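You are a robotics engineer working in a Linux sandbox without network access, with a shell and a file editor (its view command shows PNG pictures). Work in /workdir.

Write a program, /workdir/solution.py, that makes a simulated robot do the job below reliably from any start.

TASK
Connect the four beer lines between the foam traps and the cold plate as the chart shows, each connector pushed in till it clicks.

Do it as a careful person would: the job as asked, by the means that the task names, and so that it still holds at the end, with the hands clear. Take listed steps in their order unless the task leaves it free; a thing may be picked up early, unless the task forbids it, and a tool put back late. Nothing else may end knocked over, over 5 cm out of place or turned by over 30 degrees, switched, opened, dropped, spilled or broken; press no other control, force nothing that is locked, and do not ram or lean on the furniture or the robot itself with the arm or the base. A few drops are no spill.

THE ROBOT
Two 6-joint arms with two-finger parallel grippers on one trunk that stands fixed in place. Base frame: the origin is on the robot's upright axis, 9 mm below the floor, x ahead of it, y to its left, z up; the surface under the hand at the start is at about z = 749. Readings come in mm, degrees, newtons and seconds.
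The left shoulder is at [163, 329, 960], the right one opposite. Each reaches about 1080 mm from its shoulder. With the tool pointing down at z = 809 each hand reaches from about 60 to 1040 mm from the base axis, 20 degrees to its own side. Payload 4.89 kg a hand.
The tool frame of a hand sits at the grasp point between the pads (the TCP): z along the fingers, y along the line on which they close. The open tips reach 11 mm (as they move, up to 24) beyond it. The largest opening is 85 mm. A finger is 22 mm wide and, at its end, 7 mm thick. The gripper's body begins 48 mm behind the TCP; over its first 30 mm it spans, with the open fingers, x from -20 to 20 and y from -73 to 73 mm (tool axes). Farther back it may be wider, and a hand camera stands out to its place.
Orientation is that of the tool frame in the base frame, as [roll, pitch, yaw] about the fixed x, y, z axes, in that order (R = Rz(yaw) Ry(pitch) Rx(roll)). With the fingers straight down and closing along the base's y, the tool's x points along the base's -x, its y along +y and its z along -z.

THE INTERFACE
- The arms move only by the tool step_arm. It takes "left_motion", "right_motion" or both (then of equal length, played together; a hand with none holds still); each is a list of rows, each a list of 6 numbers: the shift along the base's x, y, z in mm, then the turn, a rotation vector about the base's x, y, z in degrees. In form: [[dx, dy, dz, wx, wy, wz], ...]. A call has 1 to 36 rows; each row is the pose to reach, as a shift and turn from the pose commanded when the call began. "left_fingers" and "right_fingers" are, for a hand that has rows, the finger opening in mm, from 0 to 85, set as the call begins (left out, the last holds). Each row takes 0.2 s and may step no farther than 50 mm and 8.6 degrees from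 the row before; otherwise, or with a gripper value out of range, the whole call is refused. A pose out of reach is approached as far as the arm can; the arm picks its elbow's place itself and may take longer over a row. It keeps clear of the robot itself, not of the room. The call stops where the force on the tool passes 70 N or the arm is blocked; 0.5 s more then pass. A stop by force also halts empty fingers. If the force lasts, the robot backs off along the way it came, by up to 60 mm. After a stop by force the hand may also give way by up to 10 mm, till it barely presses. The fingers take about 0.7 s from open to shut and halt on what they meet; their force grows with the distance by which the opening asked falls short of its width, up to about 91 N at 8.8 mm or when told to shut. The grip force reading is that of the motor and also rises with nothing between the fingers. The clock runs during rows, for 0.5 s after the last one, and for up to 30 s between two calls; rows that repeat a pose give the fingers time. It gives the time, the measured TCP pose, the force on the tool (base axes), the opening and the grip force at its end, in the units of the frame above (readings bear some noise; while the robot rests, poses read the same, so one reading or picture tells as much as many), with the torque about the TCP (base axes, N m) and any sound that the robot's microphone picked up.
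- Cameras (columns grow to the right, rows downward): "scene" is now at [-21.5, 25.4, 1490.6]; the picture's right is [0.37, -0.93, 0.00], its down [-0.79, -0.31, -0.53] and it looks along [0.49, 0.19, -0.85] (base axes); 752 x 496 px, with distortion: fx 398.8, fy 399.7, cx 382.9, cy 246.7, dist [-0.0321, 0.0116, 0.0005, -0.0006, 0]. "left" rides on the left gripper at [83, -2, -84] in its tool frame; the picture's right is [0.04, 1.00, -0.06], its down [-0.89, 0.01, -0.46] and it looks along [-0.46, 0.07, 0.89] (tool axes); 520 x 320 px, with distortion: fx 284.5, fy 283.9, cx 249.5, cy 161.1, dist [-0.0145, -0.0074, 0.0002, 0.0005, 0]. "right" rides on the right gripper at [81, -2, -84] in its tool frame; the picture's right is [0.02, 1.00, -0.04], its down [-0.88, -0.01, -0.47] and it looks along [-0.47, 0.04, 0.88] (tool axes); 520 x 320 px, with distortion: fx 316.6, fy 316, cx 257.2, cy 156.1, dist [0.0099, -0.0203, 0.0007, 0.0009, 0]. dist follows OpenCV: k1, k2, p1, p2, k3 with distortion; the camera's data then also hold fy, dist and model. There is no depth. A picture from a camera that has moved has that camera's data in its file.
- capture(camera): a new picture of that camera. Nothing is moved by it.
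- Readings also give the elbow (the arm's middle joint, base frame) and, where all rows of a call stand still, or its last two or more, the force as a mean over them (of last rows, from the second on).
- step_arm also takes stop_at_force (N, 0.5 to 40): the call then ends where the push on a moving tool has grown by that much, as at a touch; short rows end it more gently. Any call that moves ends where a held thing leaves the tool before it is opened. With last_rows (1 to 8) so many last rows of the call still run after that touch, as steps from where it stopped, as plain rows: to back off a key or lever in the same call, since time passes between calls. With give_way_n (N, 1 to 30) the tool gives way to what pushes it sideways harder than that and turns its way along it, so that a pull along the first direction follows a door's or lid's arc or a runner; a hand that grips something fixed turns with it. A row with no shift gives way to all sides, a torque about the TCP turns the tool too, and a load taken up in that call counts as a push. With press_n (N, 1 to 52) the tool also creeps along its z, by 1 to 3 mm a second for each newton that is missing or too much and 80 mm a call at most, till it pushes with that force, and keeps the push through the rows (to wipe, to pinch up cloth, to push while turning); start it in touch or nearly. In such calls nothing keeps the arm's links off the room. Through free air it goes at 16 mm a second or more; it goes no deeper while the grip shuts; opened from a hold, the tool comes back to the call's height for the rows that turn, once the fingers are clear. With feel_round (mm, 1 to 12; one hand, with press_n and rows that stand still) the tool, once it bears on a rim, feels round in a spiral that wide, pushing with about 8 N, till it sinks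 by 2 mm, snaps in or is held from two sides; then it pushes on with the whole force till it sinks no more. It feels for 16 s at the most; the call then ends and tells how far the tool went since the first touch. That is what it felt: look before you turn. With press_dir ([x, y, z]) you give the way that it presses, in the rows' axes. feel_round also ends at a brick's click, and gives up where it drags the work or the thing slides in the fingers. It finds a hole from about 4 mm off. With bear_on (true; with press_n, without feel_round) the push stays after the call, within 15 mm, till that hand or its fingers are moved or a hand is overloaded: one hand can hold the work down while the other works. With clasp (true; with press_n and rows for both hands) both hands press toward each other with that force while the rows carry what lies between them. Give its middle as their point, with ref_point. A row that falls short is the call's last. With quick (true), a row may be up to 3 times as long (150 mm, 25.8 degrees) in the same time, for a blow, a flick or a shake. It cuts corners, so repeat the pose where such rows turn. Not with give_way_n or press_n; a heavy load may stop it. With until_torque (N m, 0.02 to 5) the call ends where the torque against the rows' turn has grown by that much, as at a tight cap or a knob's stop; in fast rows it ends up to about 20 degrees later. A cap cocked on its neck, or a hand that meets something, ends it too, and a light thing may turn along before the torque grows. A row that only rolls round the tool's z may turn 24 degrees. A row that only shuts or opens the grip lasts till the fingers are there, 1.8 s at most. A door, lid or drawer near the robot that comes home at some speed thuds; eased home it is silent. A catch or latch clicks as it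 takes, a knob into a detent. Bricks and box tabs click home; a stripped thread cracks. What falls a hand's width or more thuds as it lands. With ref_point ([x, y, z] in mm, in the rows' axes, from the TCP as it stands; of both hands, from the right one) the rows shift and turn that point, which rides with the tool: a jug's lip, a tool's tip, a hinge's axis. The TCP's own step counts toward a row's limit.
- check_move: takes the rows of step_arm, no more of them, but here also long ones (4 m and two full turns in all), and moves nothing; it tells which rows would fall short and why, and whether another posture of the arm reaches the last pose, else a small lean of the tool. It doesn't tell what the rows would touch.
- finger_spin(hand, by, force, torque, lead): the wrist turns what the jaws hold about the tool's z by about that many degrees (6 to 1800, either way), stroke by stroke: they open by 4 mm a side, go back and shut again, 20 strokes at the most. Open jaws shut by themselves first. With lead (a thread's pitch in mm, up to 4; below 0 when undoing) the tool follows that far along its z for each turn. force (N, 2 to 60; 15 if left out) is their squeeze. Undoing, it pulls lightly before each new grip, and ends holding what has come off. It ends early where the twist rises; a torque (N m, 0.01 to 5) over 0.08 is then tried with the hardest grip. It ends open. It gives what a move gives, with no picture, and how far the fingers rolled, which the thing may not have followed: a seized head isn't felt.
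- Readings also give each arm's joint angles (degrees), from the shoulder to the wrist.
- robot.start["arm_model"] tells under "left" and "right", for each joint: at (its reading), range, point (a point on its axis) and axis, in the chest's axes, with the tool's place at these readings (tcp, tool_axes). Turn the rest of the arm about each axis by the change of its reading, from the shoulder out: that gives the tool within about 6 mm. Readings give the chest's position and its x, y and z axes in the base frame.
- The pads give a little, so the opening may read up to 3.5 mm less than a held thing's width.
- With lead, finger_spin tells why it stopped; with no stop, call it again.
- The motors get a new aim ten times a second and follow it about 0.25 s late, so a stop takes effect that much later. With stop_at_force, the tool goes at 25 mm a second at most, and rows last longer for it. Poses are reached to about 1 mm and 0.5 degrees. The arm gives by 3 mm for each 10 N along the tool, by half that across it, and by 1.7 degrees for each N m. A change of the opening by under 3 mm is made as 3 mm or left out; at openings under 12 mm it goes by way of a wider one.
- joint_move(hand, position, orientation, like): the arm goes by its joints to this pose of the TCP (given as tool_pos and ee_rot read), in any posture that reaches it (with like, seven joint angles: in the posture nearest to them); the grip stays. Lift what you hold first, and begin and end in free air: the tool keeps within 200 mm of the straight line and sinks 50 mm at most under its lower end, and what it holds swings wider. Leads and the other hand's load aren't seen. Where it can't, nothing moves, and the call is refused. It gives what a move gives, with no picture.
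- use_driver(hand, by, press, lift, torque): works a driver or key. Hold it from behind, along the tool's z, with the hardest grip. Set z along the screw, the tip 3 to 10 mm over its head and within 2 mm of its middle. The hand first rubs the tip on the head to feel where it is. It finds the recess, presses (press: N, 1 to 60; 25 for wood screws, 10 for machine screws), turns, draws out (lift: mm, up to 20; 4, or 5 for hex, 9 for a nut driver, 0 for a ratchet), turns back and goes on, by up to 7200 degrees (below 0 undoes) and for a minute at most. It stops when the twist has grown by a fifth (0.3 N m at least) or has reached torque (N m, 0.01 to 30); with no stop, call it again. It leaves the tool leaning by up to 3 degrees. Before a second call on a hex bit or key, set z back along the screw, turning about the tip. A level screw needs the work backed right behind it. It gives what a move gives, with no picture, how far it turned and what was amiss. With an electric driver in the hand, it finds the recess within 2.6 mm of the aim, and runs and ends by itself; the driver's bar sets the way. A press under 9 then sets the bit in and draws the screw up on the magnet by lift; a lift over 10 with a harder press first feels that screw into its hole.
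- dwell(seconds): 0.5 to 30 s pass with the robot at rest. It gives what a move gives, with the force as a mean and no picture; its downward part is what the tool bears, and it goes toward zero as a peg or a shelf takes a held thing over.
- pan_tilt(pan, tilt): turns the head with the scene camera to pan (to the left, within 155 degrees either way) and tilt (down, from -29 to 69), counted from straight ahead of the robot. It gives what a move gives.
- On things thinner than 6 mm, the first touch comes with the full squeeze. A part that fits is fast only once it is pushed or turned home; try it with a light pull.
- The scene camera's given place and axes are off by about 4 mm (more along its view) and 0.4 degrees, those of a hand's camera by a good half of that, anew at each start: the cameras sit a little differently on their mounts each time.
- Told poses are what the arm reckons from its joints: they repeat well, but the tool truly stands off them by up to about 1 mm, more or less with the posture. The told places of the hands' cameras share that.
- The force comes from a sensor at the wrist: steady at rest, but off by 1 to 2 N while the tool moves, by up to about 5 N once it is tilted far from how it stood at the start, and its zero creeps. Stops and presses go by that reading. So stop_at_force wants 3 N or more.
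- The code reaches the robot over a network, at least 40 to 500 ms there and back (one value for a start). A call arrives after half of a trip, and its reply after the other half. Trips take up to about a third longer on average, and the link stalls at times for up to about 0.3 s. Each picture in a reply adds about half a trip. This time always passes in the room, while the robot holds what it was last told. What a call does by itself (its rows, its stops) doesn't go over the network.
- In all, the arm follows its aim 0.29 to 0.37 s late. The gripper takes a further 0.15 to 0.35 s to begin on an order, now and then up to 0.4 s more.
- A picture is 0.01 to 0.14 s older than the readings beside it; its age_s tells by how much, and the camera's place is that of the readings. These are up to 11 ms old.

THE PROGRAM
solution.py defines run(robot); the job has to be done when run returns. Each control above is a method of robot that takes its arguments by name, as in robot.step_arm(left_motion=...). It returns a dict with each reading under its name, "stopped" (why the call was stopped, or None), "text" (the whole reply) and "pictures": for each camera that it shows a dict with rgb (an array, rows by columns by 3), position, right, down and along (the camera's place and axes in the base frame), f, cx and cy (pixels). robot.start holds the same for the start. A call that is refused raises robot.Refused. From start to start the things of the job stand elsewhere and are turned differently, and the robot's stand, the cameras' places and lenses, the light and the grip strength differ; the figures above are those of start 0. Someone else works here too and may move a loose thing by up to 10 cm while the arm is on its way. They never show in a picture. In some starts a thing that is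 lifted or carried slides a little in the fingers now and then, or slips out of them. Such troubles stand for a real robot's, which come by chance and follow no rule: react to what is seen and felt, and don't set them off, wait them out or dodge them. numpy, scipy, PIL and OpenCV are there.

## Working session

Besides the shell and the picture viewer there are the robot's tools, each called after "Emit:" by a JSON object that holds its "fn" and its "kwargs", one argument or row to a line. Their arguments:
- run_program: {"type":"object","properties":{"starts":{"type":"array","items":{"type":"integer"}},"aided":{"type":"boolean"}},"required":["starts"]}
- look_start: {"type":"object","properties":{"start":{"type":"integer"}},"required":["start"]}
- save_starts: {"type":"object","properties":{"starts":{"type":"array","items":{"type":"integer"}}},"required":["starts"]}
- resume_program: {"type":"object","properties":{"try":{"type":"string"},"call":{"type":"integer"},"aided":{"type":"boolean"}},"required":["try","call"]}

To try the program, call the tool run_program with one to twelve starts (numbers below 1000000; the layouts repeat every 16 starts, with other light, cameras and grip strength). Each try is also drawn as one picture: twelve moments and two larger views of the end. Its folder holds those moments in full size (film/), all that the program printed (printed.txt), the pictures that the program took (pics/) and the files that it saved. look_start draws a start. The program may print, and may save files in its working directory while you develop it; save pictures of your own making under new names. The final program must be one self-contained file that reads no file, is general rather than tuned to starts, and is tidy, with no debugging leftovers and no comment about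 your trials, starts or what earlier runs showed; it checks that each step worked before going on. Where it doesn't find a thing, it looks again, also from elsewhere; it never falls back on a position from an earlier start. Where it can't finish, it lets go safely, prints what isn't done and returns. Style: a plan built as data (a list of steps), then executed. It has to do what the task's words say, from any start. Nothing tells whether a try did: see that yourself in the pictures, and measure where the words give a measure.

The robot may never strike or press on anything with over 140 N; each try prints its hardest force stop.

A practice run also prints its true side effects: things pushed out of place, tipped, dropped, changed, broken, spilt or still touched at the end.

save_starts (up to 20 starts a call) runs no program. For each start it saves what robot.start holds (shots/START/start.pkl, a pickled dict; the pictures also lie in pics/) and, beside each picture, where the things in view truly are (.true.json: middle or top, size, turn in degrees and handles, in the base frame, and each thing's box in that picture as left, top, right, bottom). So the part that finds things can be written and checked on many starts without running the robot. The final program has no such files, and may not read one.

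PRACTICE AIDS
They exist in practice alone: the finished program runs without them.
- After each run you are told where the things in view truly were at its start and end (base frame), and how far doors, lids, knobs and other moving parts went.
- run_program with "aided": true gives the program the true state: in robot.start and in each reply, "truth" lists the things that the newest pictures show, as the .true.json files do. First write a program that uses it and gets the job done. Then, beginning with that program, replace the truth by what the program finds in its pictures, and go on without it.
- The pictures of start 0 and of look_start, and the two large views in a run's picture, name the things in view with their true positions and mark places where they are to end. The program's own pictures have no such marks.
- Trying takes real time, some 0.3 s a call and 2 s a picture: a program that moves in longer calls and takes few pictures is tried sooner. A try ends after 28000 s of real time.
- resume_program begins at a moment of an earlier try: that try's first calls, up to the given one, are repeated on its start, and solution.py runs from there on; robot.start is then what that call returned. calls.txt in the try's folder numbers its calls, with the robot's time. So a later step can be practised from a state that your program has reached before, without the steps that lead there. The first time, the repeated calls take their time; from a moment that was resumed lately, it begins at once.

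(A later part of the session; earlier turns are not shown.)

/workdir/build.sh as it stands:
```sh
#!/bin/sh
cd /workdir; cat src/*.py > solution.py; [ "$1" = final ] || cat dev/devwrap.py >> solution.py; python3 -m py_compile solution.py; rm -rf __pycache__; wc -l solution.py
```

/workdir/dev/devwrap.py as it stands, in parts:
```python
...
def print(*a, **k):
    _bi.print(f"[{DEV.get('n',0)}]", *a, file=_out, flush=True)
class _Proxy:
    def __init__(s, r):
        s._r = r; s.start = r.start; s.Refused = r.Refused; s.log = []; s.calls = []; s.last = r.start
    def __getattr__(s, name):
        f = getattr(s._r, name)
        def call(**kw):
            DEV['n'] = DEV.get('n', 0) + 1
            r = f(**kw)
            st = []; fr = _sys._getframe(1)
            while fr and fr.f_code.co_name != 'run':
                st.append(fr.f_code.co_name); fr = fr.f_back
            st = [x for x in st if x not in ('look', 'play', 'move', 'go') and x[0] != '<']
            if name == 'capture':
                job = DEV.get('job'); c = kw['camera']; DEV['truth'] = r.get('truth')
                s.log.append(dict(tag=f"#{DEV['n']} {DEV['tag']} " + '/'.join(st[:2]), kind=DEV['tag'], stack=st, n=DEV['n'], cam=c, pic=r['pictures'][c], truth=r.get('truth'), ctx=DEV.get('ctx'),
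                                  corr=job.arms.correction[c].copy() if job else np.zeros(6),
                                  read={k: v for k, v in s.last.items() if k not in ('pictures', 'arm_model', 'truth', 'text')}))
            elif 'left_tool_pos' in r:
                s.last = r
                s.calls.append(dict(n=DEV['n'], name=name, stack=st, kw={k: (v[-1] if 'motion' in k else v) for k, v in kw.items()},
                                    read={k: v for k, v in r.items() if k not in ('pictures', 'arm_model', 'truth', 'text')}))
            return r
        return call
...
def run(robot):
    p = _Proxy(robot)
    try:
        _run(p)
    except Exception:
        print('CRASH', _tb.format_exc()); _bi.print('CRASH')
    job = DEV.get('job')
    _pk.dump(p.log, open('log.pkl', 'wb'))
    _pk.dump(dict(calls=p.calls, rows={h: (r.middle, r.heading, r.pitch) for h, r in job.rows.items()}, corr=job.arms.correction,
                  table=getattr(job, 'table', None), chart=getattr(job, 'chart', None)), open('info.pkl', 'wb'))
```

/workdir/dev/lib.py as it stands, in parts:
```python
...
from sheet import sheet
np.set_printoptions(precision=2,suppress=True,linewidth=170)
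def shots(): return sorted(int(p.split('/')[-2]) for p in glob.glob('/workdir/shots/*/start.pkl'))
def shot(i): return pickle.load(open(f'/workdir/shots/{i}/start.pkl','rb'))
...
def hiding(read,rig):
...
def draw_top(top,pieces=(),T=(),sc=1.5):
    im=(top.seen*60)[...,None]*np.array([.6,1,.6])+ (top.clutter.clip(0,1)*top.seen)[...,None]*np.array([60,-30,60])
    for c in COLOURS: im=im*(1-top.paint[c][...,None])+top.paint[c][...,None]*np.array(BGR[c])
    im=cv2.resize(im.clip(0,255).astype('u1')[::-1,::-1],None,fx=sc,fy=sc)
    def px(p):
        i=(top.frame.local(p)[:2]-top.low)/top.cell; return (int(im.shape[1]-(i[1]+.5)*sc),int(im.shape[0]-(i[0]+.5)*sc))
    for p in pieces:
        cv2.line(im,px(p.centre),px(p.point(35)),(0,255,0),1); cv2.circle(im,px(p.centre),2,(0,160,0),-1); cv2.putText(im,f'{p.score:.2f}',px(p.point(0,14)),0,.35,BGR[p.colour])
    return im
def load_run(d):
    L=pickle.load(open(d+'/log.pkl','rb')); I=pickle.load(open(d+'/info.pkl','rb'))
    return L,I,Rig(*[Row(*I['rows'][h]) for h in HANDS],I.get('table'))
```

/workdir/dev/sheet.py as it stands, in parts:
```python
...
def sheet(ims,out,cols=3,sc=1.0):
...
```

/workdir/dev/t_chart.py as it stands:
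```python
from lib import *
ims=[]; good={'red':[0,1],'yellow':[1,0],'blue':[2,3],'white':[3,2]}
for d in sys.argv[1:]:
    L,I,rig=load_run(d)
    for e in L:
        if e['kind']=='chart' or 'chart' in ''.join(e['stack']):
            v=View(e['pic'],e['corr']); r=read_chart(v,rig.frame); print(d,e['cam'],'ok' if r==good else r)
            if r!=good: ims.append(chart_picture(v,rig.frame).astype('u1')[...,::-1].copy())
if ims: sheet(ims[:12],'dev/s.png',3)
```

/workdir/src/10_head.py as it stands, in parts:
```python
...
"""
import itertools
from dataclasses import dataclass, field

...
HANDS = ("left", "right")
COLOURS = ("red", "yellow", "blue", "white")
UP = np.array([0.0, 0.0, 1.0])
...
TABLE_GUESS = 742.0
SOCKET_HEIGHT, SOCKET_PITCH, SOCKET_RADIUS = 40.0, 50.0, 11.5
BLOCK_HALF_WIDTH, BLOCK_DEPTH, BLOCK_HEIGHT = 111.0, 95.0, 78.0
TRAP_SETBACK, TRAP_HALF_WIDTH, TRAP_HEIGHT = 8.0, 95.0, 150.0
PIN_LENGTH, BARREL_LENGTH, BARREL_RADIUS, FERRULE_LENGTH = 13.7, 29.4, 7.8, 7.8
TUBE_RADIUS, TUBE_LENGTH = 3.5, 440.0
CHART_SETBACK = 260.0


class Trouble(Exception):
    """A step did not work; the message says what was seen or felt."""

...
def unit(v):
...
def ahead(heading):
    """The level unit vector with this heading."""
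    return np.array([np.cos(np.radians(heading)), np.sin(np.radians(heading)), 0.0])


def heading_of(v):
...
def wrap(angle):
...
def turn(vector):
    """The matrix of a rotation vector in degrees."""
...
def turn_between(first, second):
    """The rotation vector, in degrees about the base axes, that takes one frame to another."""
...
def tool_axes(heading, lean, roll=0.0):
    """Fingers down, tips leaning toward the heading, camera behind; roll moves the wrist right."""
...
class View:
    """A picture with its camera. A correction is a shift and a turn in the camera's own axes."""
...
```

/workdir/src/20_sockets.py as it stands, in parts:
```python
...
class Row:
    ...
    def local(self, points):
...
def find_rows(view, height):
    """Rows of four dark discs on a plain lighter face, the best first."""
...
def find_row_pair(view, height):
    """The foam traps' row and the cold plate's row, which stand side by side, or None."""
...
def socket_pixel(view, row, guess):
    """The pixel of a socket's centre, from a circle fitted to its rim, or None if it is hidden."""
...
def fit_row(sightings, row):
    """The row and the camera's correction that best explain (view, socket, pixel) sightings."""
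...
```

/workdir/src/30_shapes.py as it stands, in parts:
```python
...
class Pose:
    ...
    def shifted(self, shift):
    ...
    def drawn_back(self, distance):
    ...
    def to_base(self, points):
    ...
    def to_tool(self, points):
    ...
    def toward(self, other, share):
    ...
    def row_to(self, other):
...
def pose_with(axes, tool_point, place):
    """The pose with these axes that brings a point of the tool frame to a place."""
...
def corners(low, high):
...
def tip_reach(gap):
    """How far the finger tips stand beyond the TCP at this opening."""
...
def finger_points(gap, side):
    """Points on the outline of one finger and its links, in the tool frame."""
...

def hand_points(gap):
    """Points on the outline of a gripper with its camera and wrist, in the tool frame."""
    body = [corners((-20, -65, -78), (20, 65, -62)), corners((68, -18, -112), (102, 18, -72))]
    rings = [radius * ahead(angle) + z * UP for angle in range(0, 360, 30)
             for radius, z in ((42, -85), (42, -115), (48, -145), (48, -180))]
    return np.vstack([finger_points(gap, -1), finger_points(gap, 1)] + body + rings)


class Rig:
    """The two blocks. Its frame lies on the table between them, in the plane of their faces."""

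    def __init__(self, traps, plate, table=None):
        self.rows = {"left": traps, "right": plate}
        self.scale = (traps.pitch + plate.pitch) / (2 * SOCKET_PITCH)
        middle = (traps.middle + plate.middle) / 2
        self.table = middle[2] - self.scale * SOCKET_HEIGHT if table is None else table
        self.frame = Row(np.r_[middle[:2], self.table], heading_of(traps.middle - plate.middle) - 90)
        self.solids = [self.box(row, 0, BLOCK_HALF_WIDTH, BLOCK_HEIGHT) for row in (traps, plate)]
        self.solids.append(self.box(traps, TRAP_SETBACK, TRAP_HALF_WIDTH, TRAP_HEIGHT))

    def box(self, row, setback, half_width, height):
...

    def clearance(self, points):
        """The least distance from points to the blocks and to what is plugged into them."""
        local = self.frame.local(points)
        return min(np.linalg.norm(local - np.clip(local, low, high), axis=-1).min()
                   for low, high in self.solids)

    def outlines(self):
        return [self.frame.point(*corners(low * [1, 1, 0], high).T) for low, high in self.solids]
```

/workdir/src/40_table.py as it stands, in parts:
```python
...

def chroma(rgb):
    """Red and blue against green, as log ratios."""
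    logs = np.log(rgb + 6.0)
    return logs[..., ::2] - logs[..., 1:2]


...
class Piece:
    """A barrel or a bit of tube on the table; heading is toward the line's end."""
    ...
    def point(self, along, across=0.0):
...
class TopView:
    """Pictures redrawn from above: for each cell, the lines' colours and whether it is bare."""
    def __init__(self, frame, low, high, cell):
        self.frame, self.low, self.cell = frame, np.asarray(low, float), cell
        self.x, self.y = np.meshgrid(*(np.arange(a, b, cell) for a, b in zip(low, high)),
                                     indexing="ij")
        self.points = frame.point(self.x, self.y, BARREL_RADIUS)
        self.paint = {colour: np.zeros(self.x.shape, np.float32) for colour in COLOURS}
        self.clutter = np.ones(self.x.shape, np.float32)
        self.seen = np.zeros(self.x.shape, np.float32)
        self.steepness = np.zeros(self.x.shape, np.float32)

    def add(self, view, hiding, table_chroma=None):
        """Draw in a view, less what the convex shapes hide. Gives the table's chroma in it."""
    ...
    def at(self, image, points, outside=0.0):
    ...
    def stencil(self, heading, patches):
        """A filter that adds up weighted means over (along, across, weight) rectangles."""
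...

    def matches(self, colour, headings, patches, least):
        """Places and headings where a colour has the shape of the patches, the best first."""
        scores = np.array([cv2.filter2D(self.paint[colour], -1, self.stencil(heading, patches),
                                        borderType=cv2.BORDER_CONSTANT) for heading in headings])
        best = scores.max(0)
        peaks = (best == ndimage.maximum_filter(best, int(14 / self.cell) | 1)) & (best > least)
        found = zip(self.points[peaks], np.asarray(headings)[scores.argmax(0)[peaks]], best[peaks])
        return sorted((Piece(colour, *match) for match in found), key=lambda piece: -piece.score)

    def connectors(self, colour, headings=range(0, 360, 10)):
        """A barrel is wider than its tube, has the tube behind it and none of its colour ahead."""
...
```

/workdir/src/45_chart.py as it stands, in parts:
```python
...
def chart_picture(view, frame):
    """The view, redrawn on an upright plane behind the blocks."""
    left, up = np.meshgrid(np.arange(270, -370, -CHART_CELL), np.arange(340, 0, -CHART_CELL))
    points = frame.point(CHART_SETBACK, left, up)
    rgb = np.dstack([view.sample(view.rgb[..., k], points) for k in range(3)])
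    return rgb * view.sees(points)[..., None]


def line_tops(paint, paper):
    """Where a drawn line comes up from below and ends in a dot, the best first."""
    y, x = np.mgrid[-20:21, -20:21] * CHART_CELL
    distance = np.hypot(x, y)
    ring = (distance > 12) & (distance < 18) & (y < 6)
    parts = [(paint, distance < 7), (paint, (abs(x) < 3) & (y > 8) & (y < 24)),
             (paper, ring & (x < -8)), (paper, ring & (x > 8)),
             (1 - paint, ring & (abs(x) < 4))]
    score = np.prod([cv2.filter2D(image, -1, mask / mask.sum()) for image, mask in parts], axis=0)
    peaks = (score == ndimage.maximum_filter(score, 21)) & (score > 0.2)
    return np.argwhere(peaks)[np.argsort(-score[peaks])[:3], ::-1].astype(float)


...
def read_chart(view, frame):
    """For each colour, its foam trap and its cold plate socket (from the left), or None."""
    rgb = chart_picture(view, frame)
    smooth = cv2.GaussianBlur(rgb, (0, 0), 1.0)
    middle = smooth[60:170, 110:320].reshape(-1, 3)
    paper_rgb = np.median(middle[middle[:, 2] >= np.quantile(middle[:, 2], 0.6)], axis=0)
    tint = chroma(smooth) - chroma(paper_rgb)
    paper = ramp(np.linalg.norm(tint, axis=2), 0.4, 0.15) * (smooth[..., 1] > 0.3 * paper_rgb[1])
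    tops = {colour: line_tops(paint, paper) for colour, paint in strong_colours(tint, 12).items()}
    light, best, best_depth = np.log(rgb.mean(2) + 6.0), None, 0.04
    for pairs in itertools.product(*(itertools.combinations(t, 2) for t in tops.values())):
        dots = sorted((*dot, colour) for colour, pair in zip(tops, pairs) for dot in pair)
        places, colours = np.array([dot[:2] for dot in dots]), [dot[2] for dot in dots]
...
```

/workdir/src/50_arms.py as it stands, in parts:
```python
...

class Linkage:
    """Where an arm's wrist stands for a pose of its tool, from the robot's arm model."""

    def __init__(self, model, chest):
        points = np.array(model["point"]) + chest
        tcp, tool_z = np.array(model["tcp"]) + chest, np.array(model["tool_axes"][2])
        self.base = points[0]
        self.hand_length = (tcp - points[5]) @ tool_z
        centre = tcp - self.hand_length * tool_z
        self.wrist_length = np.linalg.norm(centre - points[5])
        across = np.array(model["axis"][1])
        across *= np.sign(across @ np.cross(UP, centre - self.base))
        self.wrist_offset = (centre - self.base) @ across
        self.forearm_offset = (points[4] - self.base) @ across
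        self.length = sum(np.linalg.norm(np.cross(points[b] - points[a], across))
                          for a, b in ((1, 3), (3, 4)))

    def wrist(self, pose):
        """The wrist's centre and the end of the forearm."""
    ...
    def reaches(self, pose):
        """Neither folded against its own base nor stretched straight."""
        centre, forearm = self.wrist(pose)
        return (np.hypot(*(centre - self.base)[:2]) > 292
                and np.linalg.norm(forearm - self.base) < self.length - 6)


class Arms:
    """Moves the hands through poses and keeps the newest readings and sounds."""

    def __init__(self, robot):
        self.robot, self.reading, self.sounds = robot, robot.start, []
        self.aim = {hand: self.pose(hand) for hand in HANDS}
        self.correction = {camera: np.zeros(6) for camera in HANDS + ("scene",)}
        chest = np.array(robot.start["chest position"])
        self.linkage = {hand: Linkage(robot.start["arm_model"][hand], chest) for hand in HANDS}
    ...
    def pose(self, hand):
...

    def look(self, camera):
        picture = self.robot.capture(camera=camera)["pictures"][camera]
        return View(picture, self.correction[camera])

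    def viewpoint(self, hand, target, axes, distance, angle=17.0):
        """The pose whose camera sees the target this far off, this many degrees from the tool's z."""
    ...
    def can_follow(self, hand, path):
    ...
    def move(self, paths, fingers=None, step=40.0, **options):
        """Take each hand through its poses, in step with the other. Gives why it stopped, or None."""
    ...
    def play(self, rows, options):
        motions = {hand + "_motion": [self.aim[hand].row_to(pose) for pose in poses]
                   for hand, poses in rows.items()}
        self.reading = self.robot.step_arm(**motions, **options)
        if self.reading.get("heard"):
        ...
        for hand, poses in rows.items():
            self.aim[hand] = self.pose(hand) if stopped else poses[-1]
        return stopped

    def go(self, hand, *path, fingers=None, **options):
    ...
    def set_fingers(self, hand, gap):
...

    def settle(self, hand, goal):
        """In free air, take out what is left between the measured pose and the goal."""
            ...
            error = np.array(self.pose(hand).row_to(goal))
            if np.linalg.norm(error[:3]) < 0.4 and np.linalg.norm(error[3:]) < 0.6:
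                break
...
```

View /workdir/dev/s.png

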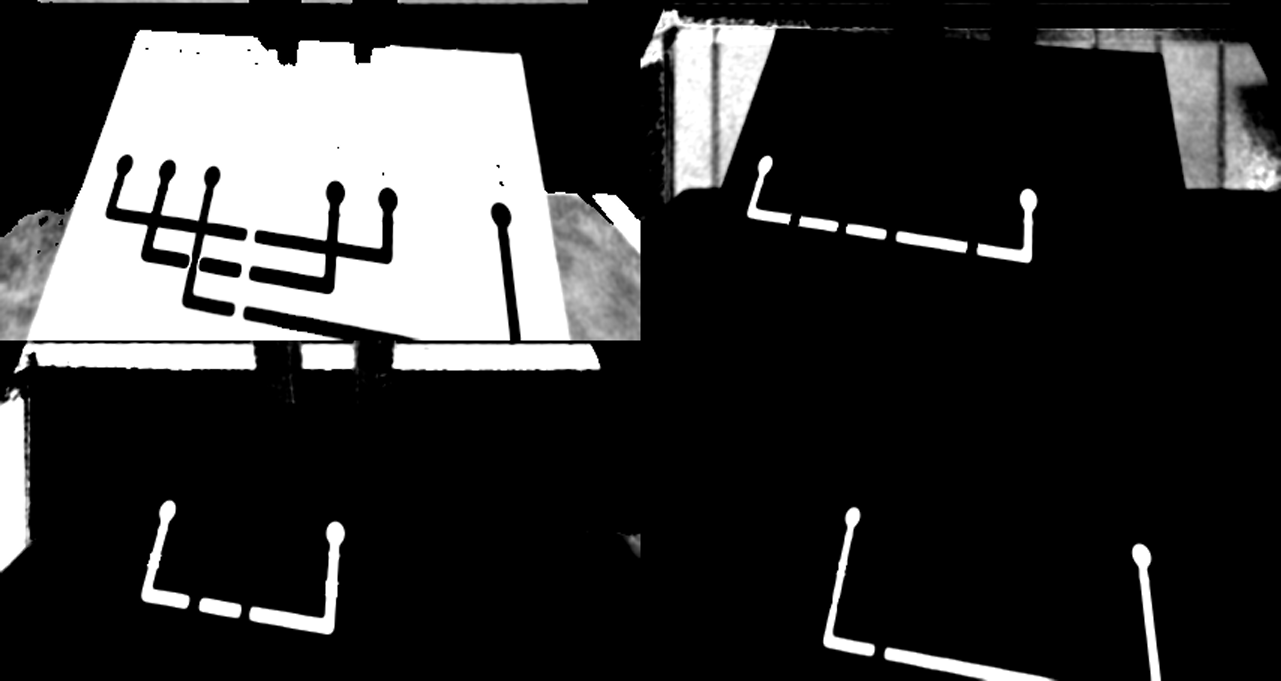

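```bash
cd /workdir && python3 - <<'E'
s=open('src/45_chart.py').read()
s=s.replace('''    peaks = (score == ndimage.maximum_filter(score, 21)) & (score > 0.2)
    return np.argwhere(peaks)[np.argsort(-score[peaks])[:3], ::-1].astype(float)
''','''    return [peak[::-1] for peak in peaks(cv2.GaussianBlur(score, (0, 0), 1.0), 0.2, 14)[:3]]
''').replace('np.arange(270, -370','np.arange(345, -400').replace('smooth[60:170, 110:320]','smooth[60:170, 160:370]')
open('src/45_chart.py','w').write(s)

s=open('src/40_table.py').read()
s=s.replace('''def chroma(rgb):''','''def peaks(score, least, apart):
    """The cells where a map is highest within some distance, the highest first."""
    tops = (score == ndimage.maximum_filter(score, 5)) & (score > least)
    found = []
    for cell in np.argwhere(tops)[np.argsort(-score[tops])[:200]]:
        if all(np.linalg.norm(cell - other) > apart for other in found):
            found.append(cell)
    return [tuple(cell) for cell in found]


def chroma(rgb):''')
a=s.index('    def matches(')
s=s[:a]+'''    def connectors(self, colour):
        """Barrels, the clearest first: wider than the tube behind them, with none of it ahead."""
        patches = [((-14, 14), (-4, 4), 0.3), ((16, 24), (-8, 8), -0.3), ((24, 44), (-9, 9), -0.7),
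                   ((-46, -26), (-4, 4), 0.45)]
        for along, (inner, outer), weight in [((-14, 14), (4, 7.5), 0.45),
                                              ((-15, 15), (9.5, 15), -0.6),
                                              ((-26, -17), (6, 13), -0.25)]:
            patches += [(along, (inner, outer), weight), (along, (-outer, -inner), weight)]
        headings = np.arange(0, 360, 10)
        scores = np.array([cv2.filter2D(self.paint[colour], -1, self.stencil(heading, patches),
                                        borderType=cv2.BORDER_CONSTANT) for heading in headings])
        best, way = scores.max(0), headings[scores.argmax(0)]
        found = [self.centred(Piece(colour, self.points[cell], way[cell], best[cell]))
                 for cell in peaks(best, 1.0, 45 / self.cell)]
        return [piece for piece in found if self.width(piece) > 11.5]

    def centred(self, piece):
        """The barrel, moved and turned onto the middle of its colour."""
        along, across = np.meshgrid(np.arange(-21, 21.1), np.arange(-10.5, 11))
        for _ in range(6):
            paint = self.at(self.paint[piece.colour], piece.point(along, across)) + 1e-6
            rear, front = (np.average(across, weights=paint * (abs(along - a) < 6)) for a in (-7, 7))
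            forward = np.average(along, weights=paint * (abs(across) > 4))
            piece = replace(piece, centre=piece.point(forward, (rear + front) / 2),
                            heading=piece.heading + 0.5 * np.degrees((front - rear) / 14))
        return piece

    def width(self, piece):
        along, across = np.meshgrid(np.arange(-10, 10.1), np.arange(-13, 13.1))
        return np.median(self.at(self.paint[piece.colour], piece.point(along, across)).sum(0))

    def follow(self, connector):
        """Bits of the tube, one to a step, from a connector back along its line."""
        ridge = cv2.GaussianBlur(self.paint[connector.colour], (0, 0), 3.0 / self.cell)
        bends = np.array([-28, -16, -7, 0, 7, 16, 28])
        places = connector.point(-BARREL_LENGTH / 2 - FERRULE_LENGTH, np.arange(-15, 16, 3))[:, None]
        headings = np.full((len(places), 1), connector.heading, float)
        gains = np.zeros(len(places))
        for _ in range(int(TUBE_LENGTH / TUBE_STEP)):
            parent = np.repeat(np.arange(len(gains)), len(bends))
            bend = np.tile(bends, len(gains))
            heading = headings[parent, -1] + bend
            place = places[parent, -1] - TUBE_STEP * ahead(heading)
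            gain = gains[parent] + self.at(ridge, place) - (bend / 45) ** 2
            gain -= (np.linalg.norm(places[parent] - place[:, None], axis=2) < 0.8 * TUBE_STEP).any(1)
            order = np.argsort(-gain)
            _, first = np.unique(np.c_[place / 3, heading / 10][order].round(), axis=0,
                                 return_index=True)
            keep = order[np.sort(first)[:80]]
            places = np.concatenate([places[parent[keep]], place[keep, None]], axis=1)
            headings, gains = np.c_[headings[parent[keep]], heading[keep]], gain[keep]
        scores = self.at(ridge, places[0])
        last = np.argmax(np.cumsum(scores - 0.25))
        smooth = ndimage.gaussian_filter1d(headings[0], 1.0)
        return [Piece(connector.colour, places[0, k] - (BARREL_RADIUS - TUBE_RADIUS) * UP, smooth[k],
                      scores[k], TUBE_RADIUS) for k in range(2, last)]

    def others(self, colour):
        """The map of all that is not bare table, less the line of this colour."""
        own = cv2.dilate(self.paint[colour], np.ones((int(5 / self.cell) | 1,) * 2))
        rest = sum(self.paint[name] for name in COLOURS if name != colour)
        return np.maximum(self.clutter - 2 * own, rest).clip(0, 1)


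'''
open('src/40_table.py','w').write(s)

s=open('src/10_head.py').read()
s=s.replace('from dataclasses import dataclass, field','from dataclasses import dataclass, field, replace')
s=s.replace('TUBE_RADIUS, TUBE_LENGTH = 3.5, 440.0','TUBE_RADIUS, TUBE_LENGTH, TUBE_STEP = 3.5, 470.0, 8.0')
s=s.replace('''    return np.array([np.cos(np.radians(heading)), np.sin(np.radians(heading)), 0.0])
''','''    angle = np.radians(np.asarray(heading, float))
    return np.stack([np.cos(angle), np.sin(angle), 0.0 * angle], -1)
''')
s=s.replace('CHART_SETBACK = 260.0\n','''CHART_SETBACK = 260.0
# The table in front of the blocks, counted from between their faces: (inward, left) of two
# corners. A wall stands along its left edge.
WORK_AREA = (-290.0, -344.0), (70.0, 376.0)
''')
open('src/10_head.py','w').write(s)

s=open('src/50_arms.py').read()
s=s.replace('''        self.base = points[0]
''','''        self.base = points[0]
        self.shoulder = np.r_[points[0, :2], points[1, 2]]
''')
s=s.replace('''        return (np.hypot(*(centre - self.base)[:2]) > 292
''','''        return (np.hypot(*(centre - self.base)[:2]) > 228
                and np.linalg.norm(centre - self.shoulder) > 290
''')
s=s.replace('''            self.aim[hand] = self.pose(hand) if stopped else poses[-1]
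        return stopped
''','''            if not stopped:
                self.aim[hand] = poses[-1]
            elif "row's line" in stopped:
                self.aim[hand] = nearest_on([self.aim[hand]] + poses, self.pose(hand))
            else:
                self.aim[hand] = self.pose(hand)
        return stopped
''')
s=s.replace('''class Arms:''','''def nearest_on(path, pose):
    """The pose on a path that lies nearest to a pose."""
    weights, nearest = np.array([1, 1, 1, 0.3, 0.3, 0.3]), []
    for first, second in zip(path, path[1:]):
        leg, offset = weights * first.row_to(second), weights * first.row_to(pose)
        share = np.clip(offset @ leg / (leg @ leg + 1e-9), 0, 1)
        nearest.append((np.linalg.norm(offset - share * leg), first.toward(second, share)))
    return min(nearest, key=lambda pair: pair[0])[1]


class Arms:''')
open('src/50_arms.py','w').write(s)
E
python3 dev/t_chart.py runs/009*; python3 - <<'E'
import sys; sys.path.insert(0,'/workdir/dev')
from lib import *
s=shot(0); k=Linkage(s['arm_model']['left'],np.array(s['chest position'])); print(vars(k))
print([ (Arms.__init__) and shot(i)['pictures']['left']['f'] for i in range(5)])
E
cat > dev/t_top.py <<'E'
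from lib import *
import time
ims=[]
for d in sys.argv[1:]:
    L,I,rig=load_run(d); t=time.time()
    top=TopView(rig.frame,*WORK_AREA,2.0)
    for e in [e for e in L if e['kind']=='over' or 'survey' in e['stack']][:2]: top.add(View(e['pic'],e['corr']),hiding(e['read'],rig))
    P=[p for c in COLOURS for p in top.connectors(c)]
    T=[top.follow(p) for p in P]
    print(d,round(time.time()-t,1),rig.table.round(1),[(p.colour[0],round(float(top.width(p)),1),len(t)) for p,t in zip(P,T)])
    ims.append(draw_top(top,P,sum(T,[]),sc=2)); cv2.putText(ims[-1],d[-9:],(5,15),0,.5,(0,255,0))
sheet(ims,'dev/s.png',2)
E
sed -i 's/^    return im$/    for p in T: cv2.circle(im,px(p.centre),1,(0,0,0) if p.score>.4 else (0,255,0),-1)\n    return im/' dev/lib.py; python3 dev/t_top.py runs/009*
```

```text
runs/009_start13 scene None
runs/009_start13 right ok
runs/009_start8 scene None
runs/009_start8 right ok
runs/009_start9 scene None
{'base': array([ 60. , 419.8, 960. ]), 'shoulder': array([ 60. , 419.8, 960. ]), 'hand_length': np.float64(242.01906999999986), 'wrist_length': np.float64(100.02363235979861), 'wrist_offset': np.float64(-134.04700291704063), 'forearm_offset': np.float64(-6.958770000000067), 'length': np.float64(817.022402115299)}
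[284.5, 272.7, 253.6, 274.1, 297.4]
runs/009_start13 1.3 730.2 [('r', 17.4, 56), ('r', 18.1, 56), ('y', 18.0, 56), ('y', 19.1, 56), ('y', 20.2, 0), ('b', 18.0, 56), ('b', 18.7, 56), ('w', 17.0, 56), ('w', 18.1, 56)]
runs/009_start8 1.2 731.4 [('r', 17.4, 54), ('r', 13.2, 0), ('y', 18.3, 56), ('y', 19.2, 56), ('b', 16.3, 56), ('b', 16.2, 56), ('w', 14.0, 56), ('w', 13.8, 56)]
runs/009_start9 1.1 747.7 [('r', 16.8, 56), ('r', 17.3, 56), ('y', 17.8, 56), ('y', 18.5, 56), ('b', 17.6, 54), ('w', 16.9, 56), ('w', 16.1, 56)]
```

View /workdir/dev/s.png

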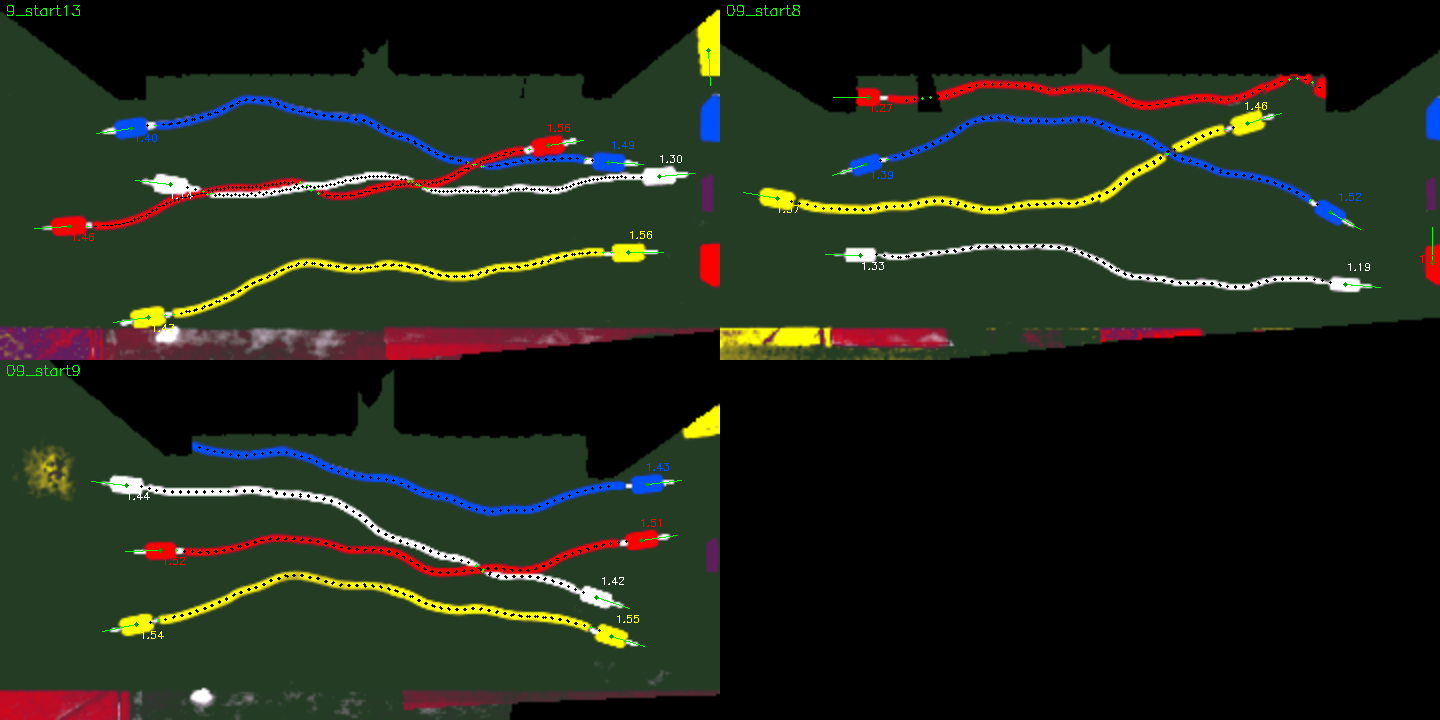

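```bash
cd /workdir && python3 - <<'E'
s=open('src/10_head.py').read()
s=s.replace('WORK_AREA = (-290.0, -344.0), (70.0, 376.0)','WORK_AREA = (-262.0, -400.0), (70.0, 376.0)')
open('src/10_head.py','w').write(s)
s=open('src/40_table.py').read()
s=s.replace('''        self.frame, self.low, self.cell = frame, np.asarray(low, float), cell
''','''        low, high = np.maximum(low, WORK_AREA[0]), np.minimum(high, WORK_AREA[1])
        self.frame, self.low, self.cell = frame, low, cell
''')
open('src/40_table.py','w').write(s)
s=open('src/30_shapes.py').read()
s=s.replace('''    def clearance(self''','''    def socket(self, hand, number):
        return np.r_[self.rows[hand].sockets[number, :2], self.table + self.scale * SOCKET_HEIGHT]

    def clearance(self''')
s=s.replace('''        self.solids = [self.box(row, 0, BLOCK_HALF_WIDTH, BLOCK_HEIGHT) for row in (traps, plate)]
        self.solids.append(self.box(traps, TRAP_SETBACK, TRAP_HALF_WIDTH, TRAP_HEIGHT))
''','''        self.blocks = [self.box(row, 0, BLOCK_HALF_WIDTH, BLOCK_HEIGHT) for row in (traps, plate)]
        self.blocks.append(self.box(traps, TRAP_SETBACK, TRAP_HALF_WIDTH, TRAP_HEIGHT))
        self.plugs = {}
''')
s=s.replace('''                   for low, high in self.solids)
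''','''                   for low, high in self.blocks + list(self.plugs.values()))

    def add_plug(self, hand, number):
        mouth = self.frame.local(self.socket(hand, number))
        self.plugs[hand, number] = mouth + [-45, -9, -60], mouth + [0, 9, 9]
''').replace('for low, high in self.solids]','for low, high in self.blocks]')
s=s.replace('def __init__(self, traps, plate, table=None):','def __init__(self, traps, plate):').replace(' if table is None else table','')
open('src/30_shapes.py','w').write(s)
s=open('dev/lib.py').read()
s=s.replace("for h in HANDS],I.get('table'))","for h in HANDS])")
open('dev/lib.py','w').write(s)
E
cat > src/60_grips.py <<'E'
# --------------------------------------------------------------------------------------- grips

LEAN = 11.0
CARRY_HEIGHT = 75.0


@dataclass
class End:
    """One end of a line: its hand and socket, how it was last seen, and where grips failed."""
    colour: str
    hand: str
    socket: int
    plugged: bool = False
    connector: Piece = None
    tube: list = field(default_factory=list)
    misses: list = field(default_factory=list)

    def __str__(self):
        return f"the {self.colour} line's connector for {SOCKET_NAMES[self.hand][self.socket]}"

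    def missed(self, piece, firm):
        return sum(firm == was_firm and np.linalg.norm(piece.centre - place) < 12
                   for place, was_firm in self.misses)


@dataclass
class Grip:
    """A way to take a piece. Only a firm one, square on the barrel, will do for plugging in."""
    end: End
    hand: str
    piece: Piece
    firm: bool
    lean: float
    gap: float
    pose: Pose
    cost: float

    @property
    def near(self):
        return self.pose.drawn_back(16)

    @property
    def hover(self):
        return self.near.shifted(85 * UP)

    @property
    def tip(self):
        """The tip of the connector's pin, in the tool frame."""
        return self.pose.to_tool(self.piece.point(BARREL_LENGTH / 2 + PIN_LENGTH))


def grip_pose(piece, along, heading, lean, roll):
    """The pose that has the piece between the pads, with the finger tips just off the table."""
    axes = tool_axes(heading, lean, roll)
    tips = corners((-11, -piece.radius - 7, tip_reach(0)), (11, piece.radius + 7, tip_reach(0)))
    depth = (piece.radius + (tips @ axes[2]).min() - 0.3) / axes[2, 2]
    return pose_with(axes, [0, 0, depth], piece.point(along))


class Planner:
    """Chooses poses that the arms reach and that keep clear of the blocks and the wall."""

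    def __init__(self, arms, rig):
        self.arms, self.rig, self.frame = arms, rig, rig.frame

    def fits(self, hand, pose, gap, margin=2.5):
        linkage, wall = self.arms.linkage[hand], WORK_AREA[1][1]
        if not linkage.reaches(pose):
            return False
        if self.frame.local(np.array(linkage.wrist(pose)))[:, 1].max() > wall - 80:
            return False
        points = pose.to_base(hand_points(gap))
        return (self.frame.local(points)[:, 1].max() < wall
                and self.rig.clearance(points) > margin)

    def way_fits(self, hand, path, gap):
        """The same for a way from the hand's present pose, but for its very beginning."""
        poses = [self.arms.aim[hand]] + list(path)
        return all(self.fits(hand, first.toward(second, share), gap)
                   for first, second in zip(poses, poses[1:]) for share in np.arange(1, 9) / 8)

    def hands_apart(self, poses):
        """Whether two poses, one for each hand, leave room between the grippers and wrists."""
        spines = []
        for hand, pose in poses.items():
            centre, forearm = self.arms.linkage[hand].wrist(pose)
            spines.append(np.vstack([np.linspace(pose.position, centre, 6), forearm,
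                                     pose.to_base([50, 0, -90])]))
        return np.linalg.norm(spines[0][:, None] - spines[1], axis=2).min() > 165

    def overview(self, hand, shift=(0.0, 0.0)):
        """A pose from which a hand's camera sees its half of the table between open fingers."""
        for lean, left in itertools.product((-17, -10, -3, 4, 12), (170, 145, 120)):
            target = self.frame.point(shift[0] - 150, SIDE[hand] * left + shift[1], 0)
            pose = self.arms.viewpoint(hand, target, tool_axes(self.frame.heading, lean), 410)
            if self.fits(hand, pose, 85):
                return pose
        raise Trouble(f"the {hand} hand cannot get above the lines")

    def aside(self, hand):
        """A pose in which a hand leaves the table to the other."""
        overview = self.overview(hand)
        for left, inward in itertools.product((230, 0), (0, -80, -160)):
            shift = inward * self.frame.inward + SIDE[hand] * left * self.frame.left
            pose = overview.shifted(shift + (0 if left else 180) * UP)
            if self.fits(hand, pose, 85):
                return pose
        return overview

    def mouth(self, grip):
        """The pose that has the held pin's tip at the mouth of its socket, or None."""
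        socket, inward = self.rig.socket(grip.hand, grip.end.socket), self.frame.inward
        for roll in (0, 6, 12, -6, 18, -12, 24, 30):
            pose = pose_with(tool_axes(self.frame.heading, grip.lean, roll), grip.tip, socket)
            poses = pose.shifted(-9 * inward), self.standby(pose), pose.shifted(PIN_LENGTH * inward)
            pushed = pose.shifted((PIN_LENGTH + 10) * inward)
            if (all(self.fits(grip.hand, p, 16, 0.0) for p in poses)
                    and self.arms.linkage[grip.hand].reaches(pushed)):
                return pose
        return None

    def standby(self, mouth):
        return mouth.shifted(-22 * self.frame.inward + 45 * UP)

    def best_grip(self, end, piece, top, firm, hands):
        """The cheapest grip on a piece that the hand can reach with room for its fingers."""
        clutter = top.others(piece.colour) * top.seen
        width, on_barrel = 2 * piece.radius, piece.radius > TUBE_RADIUS
        landings = []
        for along, room in itertools.product((-1.5,) if firm or not on_barrel else (-1.5, 12, -12),
                                             (14, 6)):
            a, b = np.meshgrid(np.arange(-12, 12.1), piece.radius + np.arange(1.5, room / 2 + 8))
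            area = sum(top.at(clutter, piece.point(along + a, side * b)).sum() for side in (-1, 1))
            if area < 60:
                landings.append((area / 20 + (room < 10) * 0.5 + abs(along) / 12, along, width + room))
        if firm:
            stances = itertools.product(hands, (0,), (LEAN, 16, 21, 26), (0, 6, -6, 11, -11))
        else:
            rolls = (0, 8, 16, 23, 30, 36) if on_barrel else (0, 8, 16)
            stances = itertools.product(hands, (0, 180), (LEAN, 0, 22, -11, 33),
                                        sorted({side * roll for roll in rolls for side in (-1, 1)}))
        options = sorted((cost + abs(lean - LEAN) / 12 + abs(roll) / 8 + (back > 0) + 2 * (hand != end.hand),
                          hand, piece.heading + back, lean, roll, along, gap)
                         for hand, back, lean, roll in stances for cost, along, gap in landings)
        for cost, hand, heading, lean, roll, along, gap in options:
            grip = Grip(end, hand, piece, firm, lean, gap, grip_pose(piece, along, heading, lean, roll),
                        cost + 3 * end.missed(piece, firm))
            if (abs(wrap(heading - self.frame.heading)) <= 150
                    and all(self.fits(hand, pose, gap) for pose in (grip.pose, grip.near, grip.hover))
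                    and (not firm or self.mouth(grip))):
                return grip
        return None

    def firm_grip(self, end, top):
        if end.connector is None or end.missed(end.connector, True):
            return None
        return self.best_grip(end, end.connector, top, True, [end.hand])

    def any_grip(self, end, top, hands=HANDS):
        """A grip by which an end can be laid elsewhere: on its barrel, or on the tube near it."""
        pieces = [(0.0, end.connector)] if end.connector else []
        pieces += [(3.0 + k * TUBE_STEP / 30, piece) for k, piece in enumerate(end.tube[:40])
                   if k % 2 == 0 and piece.score > 0.4]
        best = None
        for extra, piece in pieces:
            if best and best.cost <= extra:
                break
            grip = self.best_grip(end, piece, top, False, hands)
            if grip and (best is None or grip.cost + extra < best.cost):
                best = replace(grip, cost=grip.cost + extra)
        return best

    def resting_poses(self, grip, top, anchor):
        """Poses that lay a held end on bare table where a firm grip will fit, the nearest first.

        The anchor is where the line's other end is.
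        """
        piece, hand = grip.piece, grip.end.hand
        lead = 0.0
        if piece.radius == TUBE_RADIUS:
            seen = grip.end.connector
            lead = min(np.linalg.norm(seen.centre - piece.centre), 130.0) if seen else 130.0
        room = ndimage.distance_transform_edt(np.pad(top.others(piece.colour) < 0.5, 1))
        room = room[1:-1, 1:-1] * top.cell
        x, y, way = (a.ravel() for a in np.meshgrid(np.arange(-215, -50, 12), np.arange(-290, 291, 12),
                                                    SIDE[hand] * np.arange(-30, 136, 15)))
        centres, headings = self.frame.point(x, y, BARREL_RADIUS), way + self.frame.heading
        free = np.min([top.at(room, centres + along * ahead(headings)) + slack
                       for along, slack in ((-45, 16), (-25, 8), (-10, 0), (10, 0), (30, 8))], axis=0)
        places = centres - lead * ahead(headings) + (piece.radius - BARREL_RADIUS) * UP
        turns, moves = wrap(headings - piece.heading), np.linalg.norm(places - piece.centre, axis=1)
        span = np.linalg.norm(centres - anchor, axis=1)
        costs = (moves / 60 + abs(turns) / 35 + abs(abs(way) - 90) / 90 + (36 - free).clip(0) / 5
                 + (span - 470).clip(0) / 8 + (330 - span).clip(0) / 60 + 3 * (moves < 20)
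                 + (120 - SIDE[hand] * y).clip(0) / 80)
        for k in np.argsort(costs)[:4000]:
            spin = turn(turns[k] * UP)
            pose = Pose(places[k] + spin @ (grip.pose.position - piece.centre), spin @ grip.pose.axes)
            laid = Piece(piece.colour, centres[k], headings[k], 1.0)
            if (abs(wrap(heading_of(-pose.axes[:, 0]) - self.frame.heading)) <= 155
                    and all(self.fits(hand, grip_pose(laid, 0, laid.heading, 16, 0).shifted(shift), 30, 8.0)
                            for shift in (0 * UP, -12 * self.frame.inward))
                    and all(self.fits(grip.hand, pose.shifted(up * UP), grip.gap) for up in (0, 100))):
                yield pose


E
cat > src/70_job.py <<'E'
# ----------------------------------------------------------------------------------------- job

ROUNDS = 26
SEARCH = [(0, 0), (2, 0), (-2, 0), (0, 2), (0, -2), (4, 0), (-4, 0), (2, 2), (2, -2), (-2, 2),
          (-2, -2), (6, 0), (-6, 0)]


@dataclass
class Step:
    words: str
    action: object
    arguments: tuple = ()


def execute(steps):
    for step in steps:
        print('STEP', step.words)
        try:
            step.action(*step.arguments)
        except Trouble as trouble:
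            raise Trouble(f"could not {step.words}: {trouble}") from None


class Job:
    def __init__(self, robot):
        self.robot, self.arms = robot, Arms(robot)
        self.rig = self.planner = self.top = None
        self.lines, self.held, self.table_chroma = {}, {}, {}

    def use_rig(self, traps, plate):
        self.rig = Rig(traps, plate)
        self.planner = Planner(self.arms, self.rig)

    def partner(self, end):
        return next(other for other in self.lines[end.colour] if other is not end)

    # moving about

    def make_room(self, hand, path):
        other = OTHER[hand]
        if not all(self.planner.hands_apart({hand: pose, other: self.arms.aim[other]}) for pose in path):
            if other in self.held:
                raise Trouble("the other hand is in the way")
            self.travel(other, self.planner.aside(other), 85, alone=True)

    def route(self, hand, goal, gap):
        """Three poses that lead to the goal, clear of the blocks and within reach, or None."""
        start, inward = self.arms.aim[hand], self.rig.frame.inward
        for up, back in ((0, 0), (0, 30), (45, 0), (45, 45), (100, 0), (100, -40), (100, 70), (170, 0)):
            detour = up * UP - back * inward
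            path = [start.toward(goal, share).shifted(detour) for share in (0.1, 0.9)] + [goal]
            if self.planner.way_fits(hand, path, gap) and self.arms.can_follow(hand, path):
                return path
        return None

    def travel(self, hand, goal, gap, alone=False):
        """Take an empty hand to a pose through free air; its fingers open only on arrival."""
        narrow = min(gap, round(self.arms.gap(hand)))
        path = self.route(hand, goal, narrow)
        if path is None:
            raise Trouble(f"the {hand} hand finds no free way")
        if not alone:
            self.make_room(hand, path)
        stopped = self.arms.go(hand, *path, fingers=narrow)
        if stopped or np.linalg.norm(self.arms.pose(hand).position - goal.position) > 8:
            self.arms.aim[hand] = self.arms.pose(hand)
            raise Trouble(f"the {hand} hand did not arrive ({stopped})")
        if gap > narrow + 3:
            self.arms.set_fingers(hand, gap)

    def park(self, shift=(0.0, 0.0)):
        for hand in HANDS:
            goal = self.planner.overview(hand, shift)
            if np.abs(self.arms.aim[hand].row_to(goal)).max() > 3 or self.arms.gap(hand) < 80:
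                self.travel(hand, goal, 85)

    def rise(self, hand, gap):
        """Open the fingers and draw them up, clear of what they held."""
        self.held.pop(hand, None)
        self.arms.set_fingers(hand, gap)
        clear = self.arms.aim[hand].drawn_back(18)
        height = self.rig.frame.local(clear.position)[2]
        self.arms.go(hand, clear, clear.shifted(max(125 - height, 0) * UP), step=20)

    # looking

    def find_rig(self):
        height = TABLE_GUESS + SOCKET_HEIGHT
        pair = find_row_pair(View(self.robot.start["pictures"]["scene"]), height)
        for left, right, head in (([0, 0, 150], [0, 0, 150], None), ([0, 0, 0], [0, -220, 0], None),
                                  ([0, 0, 0], [0, 0, 0], (15, 48)), ([60, -60, 100], [0, 0, 0], (30, 55)),
                                  ([0, 0, 0], [-60, -100, 80], (-5, 45))):
            if pair is None:
                self.arms.move({hand: [self.arms.aim[hand].shifted(shift)]
                                for hand, shift in zip(HANDS, (left, right))})
                if head:
                    self.robot.pan_tilt(pan=head[0], tilt=head[1])
                pair = find_row_pair(self.arms.look("scene"), height)
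        if pair is None:
            raise Trouble("no two rows of four sockets are in sight")
        self.use_rig(*pair)
        self.arms.move({hand: [self.planner.overview(hand)] for hand in HANDS})

    def measure_row(self, hand):
        """Fit the sockets' places, and the camera's seat on the hand, to views from several sides."""
        row, sightings, error = self.rig.rows[hand], [], np.inf
        stands = [(0, 0, 300), (40, 0, 300), (-40, 0, 300), (0, 25, 320), (0, -25, 320), (0, 0, 220),
                  (25, 15, 280), (-25, 15, 280), (20, 0, 250), (-20, 0, 250), (0, 10, 350)]
        for number, (yaw, roll, distance) in enumerate(stands):
            if number > 5 and len(sightings) >= 20:
                break
            axes = tool_axes(row.heading + yaw, LEAN, roll)
            poses = [self.arms.viewpoint(hand, row.point(0, left, 0), axes, distance, 29)
                     for left in (0, -50, 50, -100)]
            try:
                self.travel(hand, next(p for p in poses if self.planner.fits(hand, p, 20, 12.0)), 20)
            except (StopIteration, Trouble):
                continue
            view = self.arms.look(hand)
            seen = [row] if len(sightings) >= 7 else [
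                r for r in find_rows(view, row.middle[2]) if np.linalg.norm(r.middle - row.middle) < 35]
            if seen:
                pixels = [socket_pixel(view, seen[0], socket) for socket in seen[0].sockets]
                sightings += [(view, k, pixel) for k, pixel in enumerate(pixels) if pixel is not None]
            if len(sightings) >= 7:
                row, self.arms.correction[hand], error = fit_row(sightings, row)
        print(hand, number, len(sightings), row.middle, round(row.heading, 1), round(row.pitch, 2), round(error, 2))
        if len(sightings) < 10 or error > 0.6:
            raise Trouble("the views of the sockets do not agree")
        self.use_rig(*{**self.rig.rows, hand: row}.values())
        self.travel(hand, self.planner.overview(hand), 85)

    def chart_views(self):
        frame = self.rig.frame
        for left, distance, yaw in ((-70, 430, 0), (-70, 520, 0), None, (-30, 470, 20), (-110, 380, 10)):
            for lean in (22, 30, 40):
                pose = self.arms.viewpoint("right", frame.point(CHART_SETBACK, left, 130),
                                           tool_axes(frame.heading + yaw, lean), distance, 22)
                if self.route("right", pose, 85):
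                    self.travel("right", pose, 85)
                    yield self.arms.look("right")
                    break
            self.travel("right", self.planner.aside("right"), 85)
            yield self.arms.look("scene")

    def learn_chart(self):
        chart = next(filter(None, (read_chart(view, self.rig.frame) for view in self.chart_views())), None)
        if chart is None:
            raise Trouble("no view shows its eight dots")
        self.lines = {colour: [End(colour, hand, socket) for hand, socket in zip(HANDS, sockets)]
                      for colour, sockets in chart.items()}
        print(chart)

    def draw(self, top, camera, view):
        fingers = [self.arms.pose(hand).to_base(finger_points(self.arms.gap(hand), side))
                   for hand in HANDS for side in (-1, 1)]
        self.table_chroma[camera] = top.add(view, self.rig.outlines() + fingers,
                                            self.table_chroma.get(camera))

    def survey(self, shift):
        """Look down on the table with both hands and find the ends that are still loose."""
        self.park(shift)
        self.top = TopView(self.rig.frame, *WORK_AREA, 2.0)
        for hand in HANDS:
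            self.draw(self.top, hand, self.arms.look(hand))
        for ends in self.lines.values():
            if not all(end.plugged for end in ends):
                self.find_ends(ends)

    def plugged_piece(self, end):
        centre = self.rig.socket(end.hand, end.socket) - BARREL_LENGTH / 2 * self.rig.frame.inward
        return Piece(end.colour, np.r_[centre[:2], self.rig.table + BARREL_RADIUS],
                     self.rig.frame.heading, 1.0)

    def loose_connectors(self, top, colour):
        """The connectors of a colour that lie about, each with its tube."""
        home = [self.plugged_piece(end).centre for end in self.lines[colour] if end.plugged]
        found = [(piece, top.follow(piece)) for piece in top.connectors(colour)[:4]
                 if all(np.linalg.norm(piece.centre - place) > 30 for place in home)]
        return [(piece, tube) for piece, tube in found if len(tube) >= 3]

    def find_ends(self, ends):
        loose = [end for end in ends if not end.plugged]
        found = sorted(self.loose_connectors(self.top, ends[0].colour),
                       key=lambda pair: -pair[0].score - len(pair[1]) / 50)[:len(loose)]
        if len(found) < len(loose):
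            tubes = [tube for _, tube in found]
            tubes += [self.top.follow(self.plugged_piece(end)) for end in ends if end.plugged]
            found += [(None, [replace(piece, heading=piece.heading + 180) for piece in tube[:8:-1]])
                      for tube in tubes if len(tube) > 10]
        found.sort(key=lambda pair: -self.rig.frame.local((pair[0] or pair[1][0]).centre)[1])
        if len(found) < len(loose):
            found = [(None, [])] * len(loose)
        for end, (connector, tube) in zip(loose, found):
            end.connector, end.tube = connector, tube
            print(' ', end.colour, end.hand, connector and (self.rig.frame.local(connector.centre), round(wrap(connector.heading - self.rig.frame.heading)), round(float(connector.score), 2)), len(tube))

    def look_closely(self, grip):
        """Hover over a grip, see how the end lies now, and give the grip that suits that."""
        end, hand = grip.end, grip.hand
        for _ in range(3):
            self.travel(hand, grip.hover, 36)
            middle = self.rig.frame.local(grip.piece.centre)[:2]
            top = TopView(self.rig.frame, middle - 140, middle + 140, 1.0)
            self.draw(top, hand, self.arms.look(hand))
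            if grip.piece.radius == TUBE_RADIUS:
                piece = top.tube_near(grip.piece)
            else:
                piece = min((piece for piece, _ in self.loose_connectors(top, end.colour)), default=None,
                            key=lambda piece: np.linalg.norm(piece.centre - grip.piece.centre))
                end.connector = piece
            better = piece and self.planner.best_grip(end, piece, top, grip.firm, [hand])
            print('  close', piece and (piece.centre, (piece.centre - grip.piece.centre), round(wrap(piece.heading - grip.piece.heading)), round(float(piece.score), 2)), better and (better.lean, better.gap, round(better.cost, 1)), TRUTH(end.colour))
            if not better:
                end.misses.append(((piece or grip.piece).centre, grip.firm))
                raise Trouble("there is no room for the fingers" if piece else "it is not there")
            if (np.linalg.norm(piece.centre - grip.piece.centre) < 15
                    and np.linalg.norm(turn_between(grip.pose.axes, better.pose.axes)) < 20):
                return better
            grip = better
        raise Trouble("it is somewhere else at each look")

    # handling

    def take(self, planned):
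        grip = self.look_closely(planned)
        arms, hand, piece = self.arms, grip.hand, grip.piece
        arms.go(hand, grip.near.shifted(40 * UP), grip.near, fingers=grip.gap, step=20)
        arms.settle(hand, grip.near, 0.8)
        arms.go(hand, grip.pose, step=3, stop_at_force=7)
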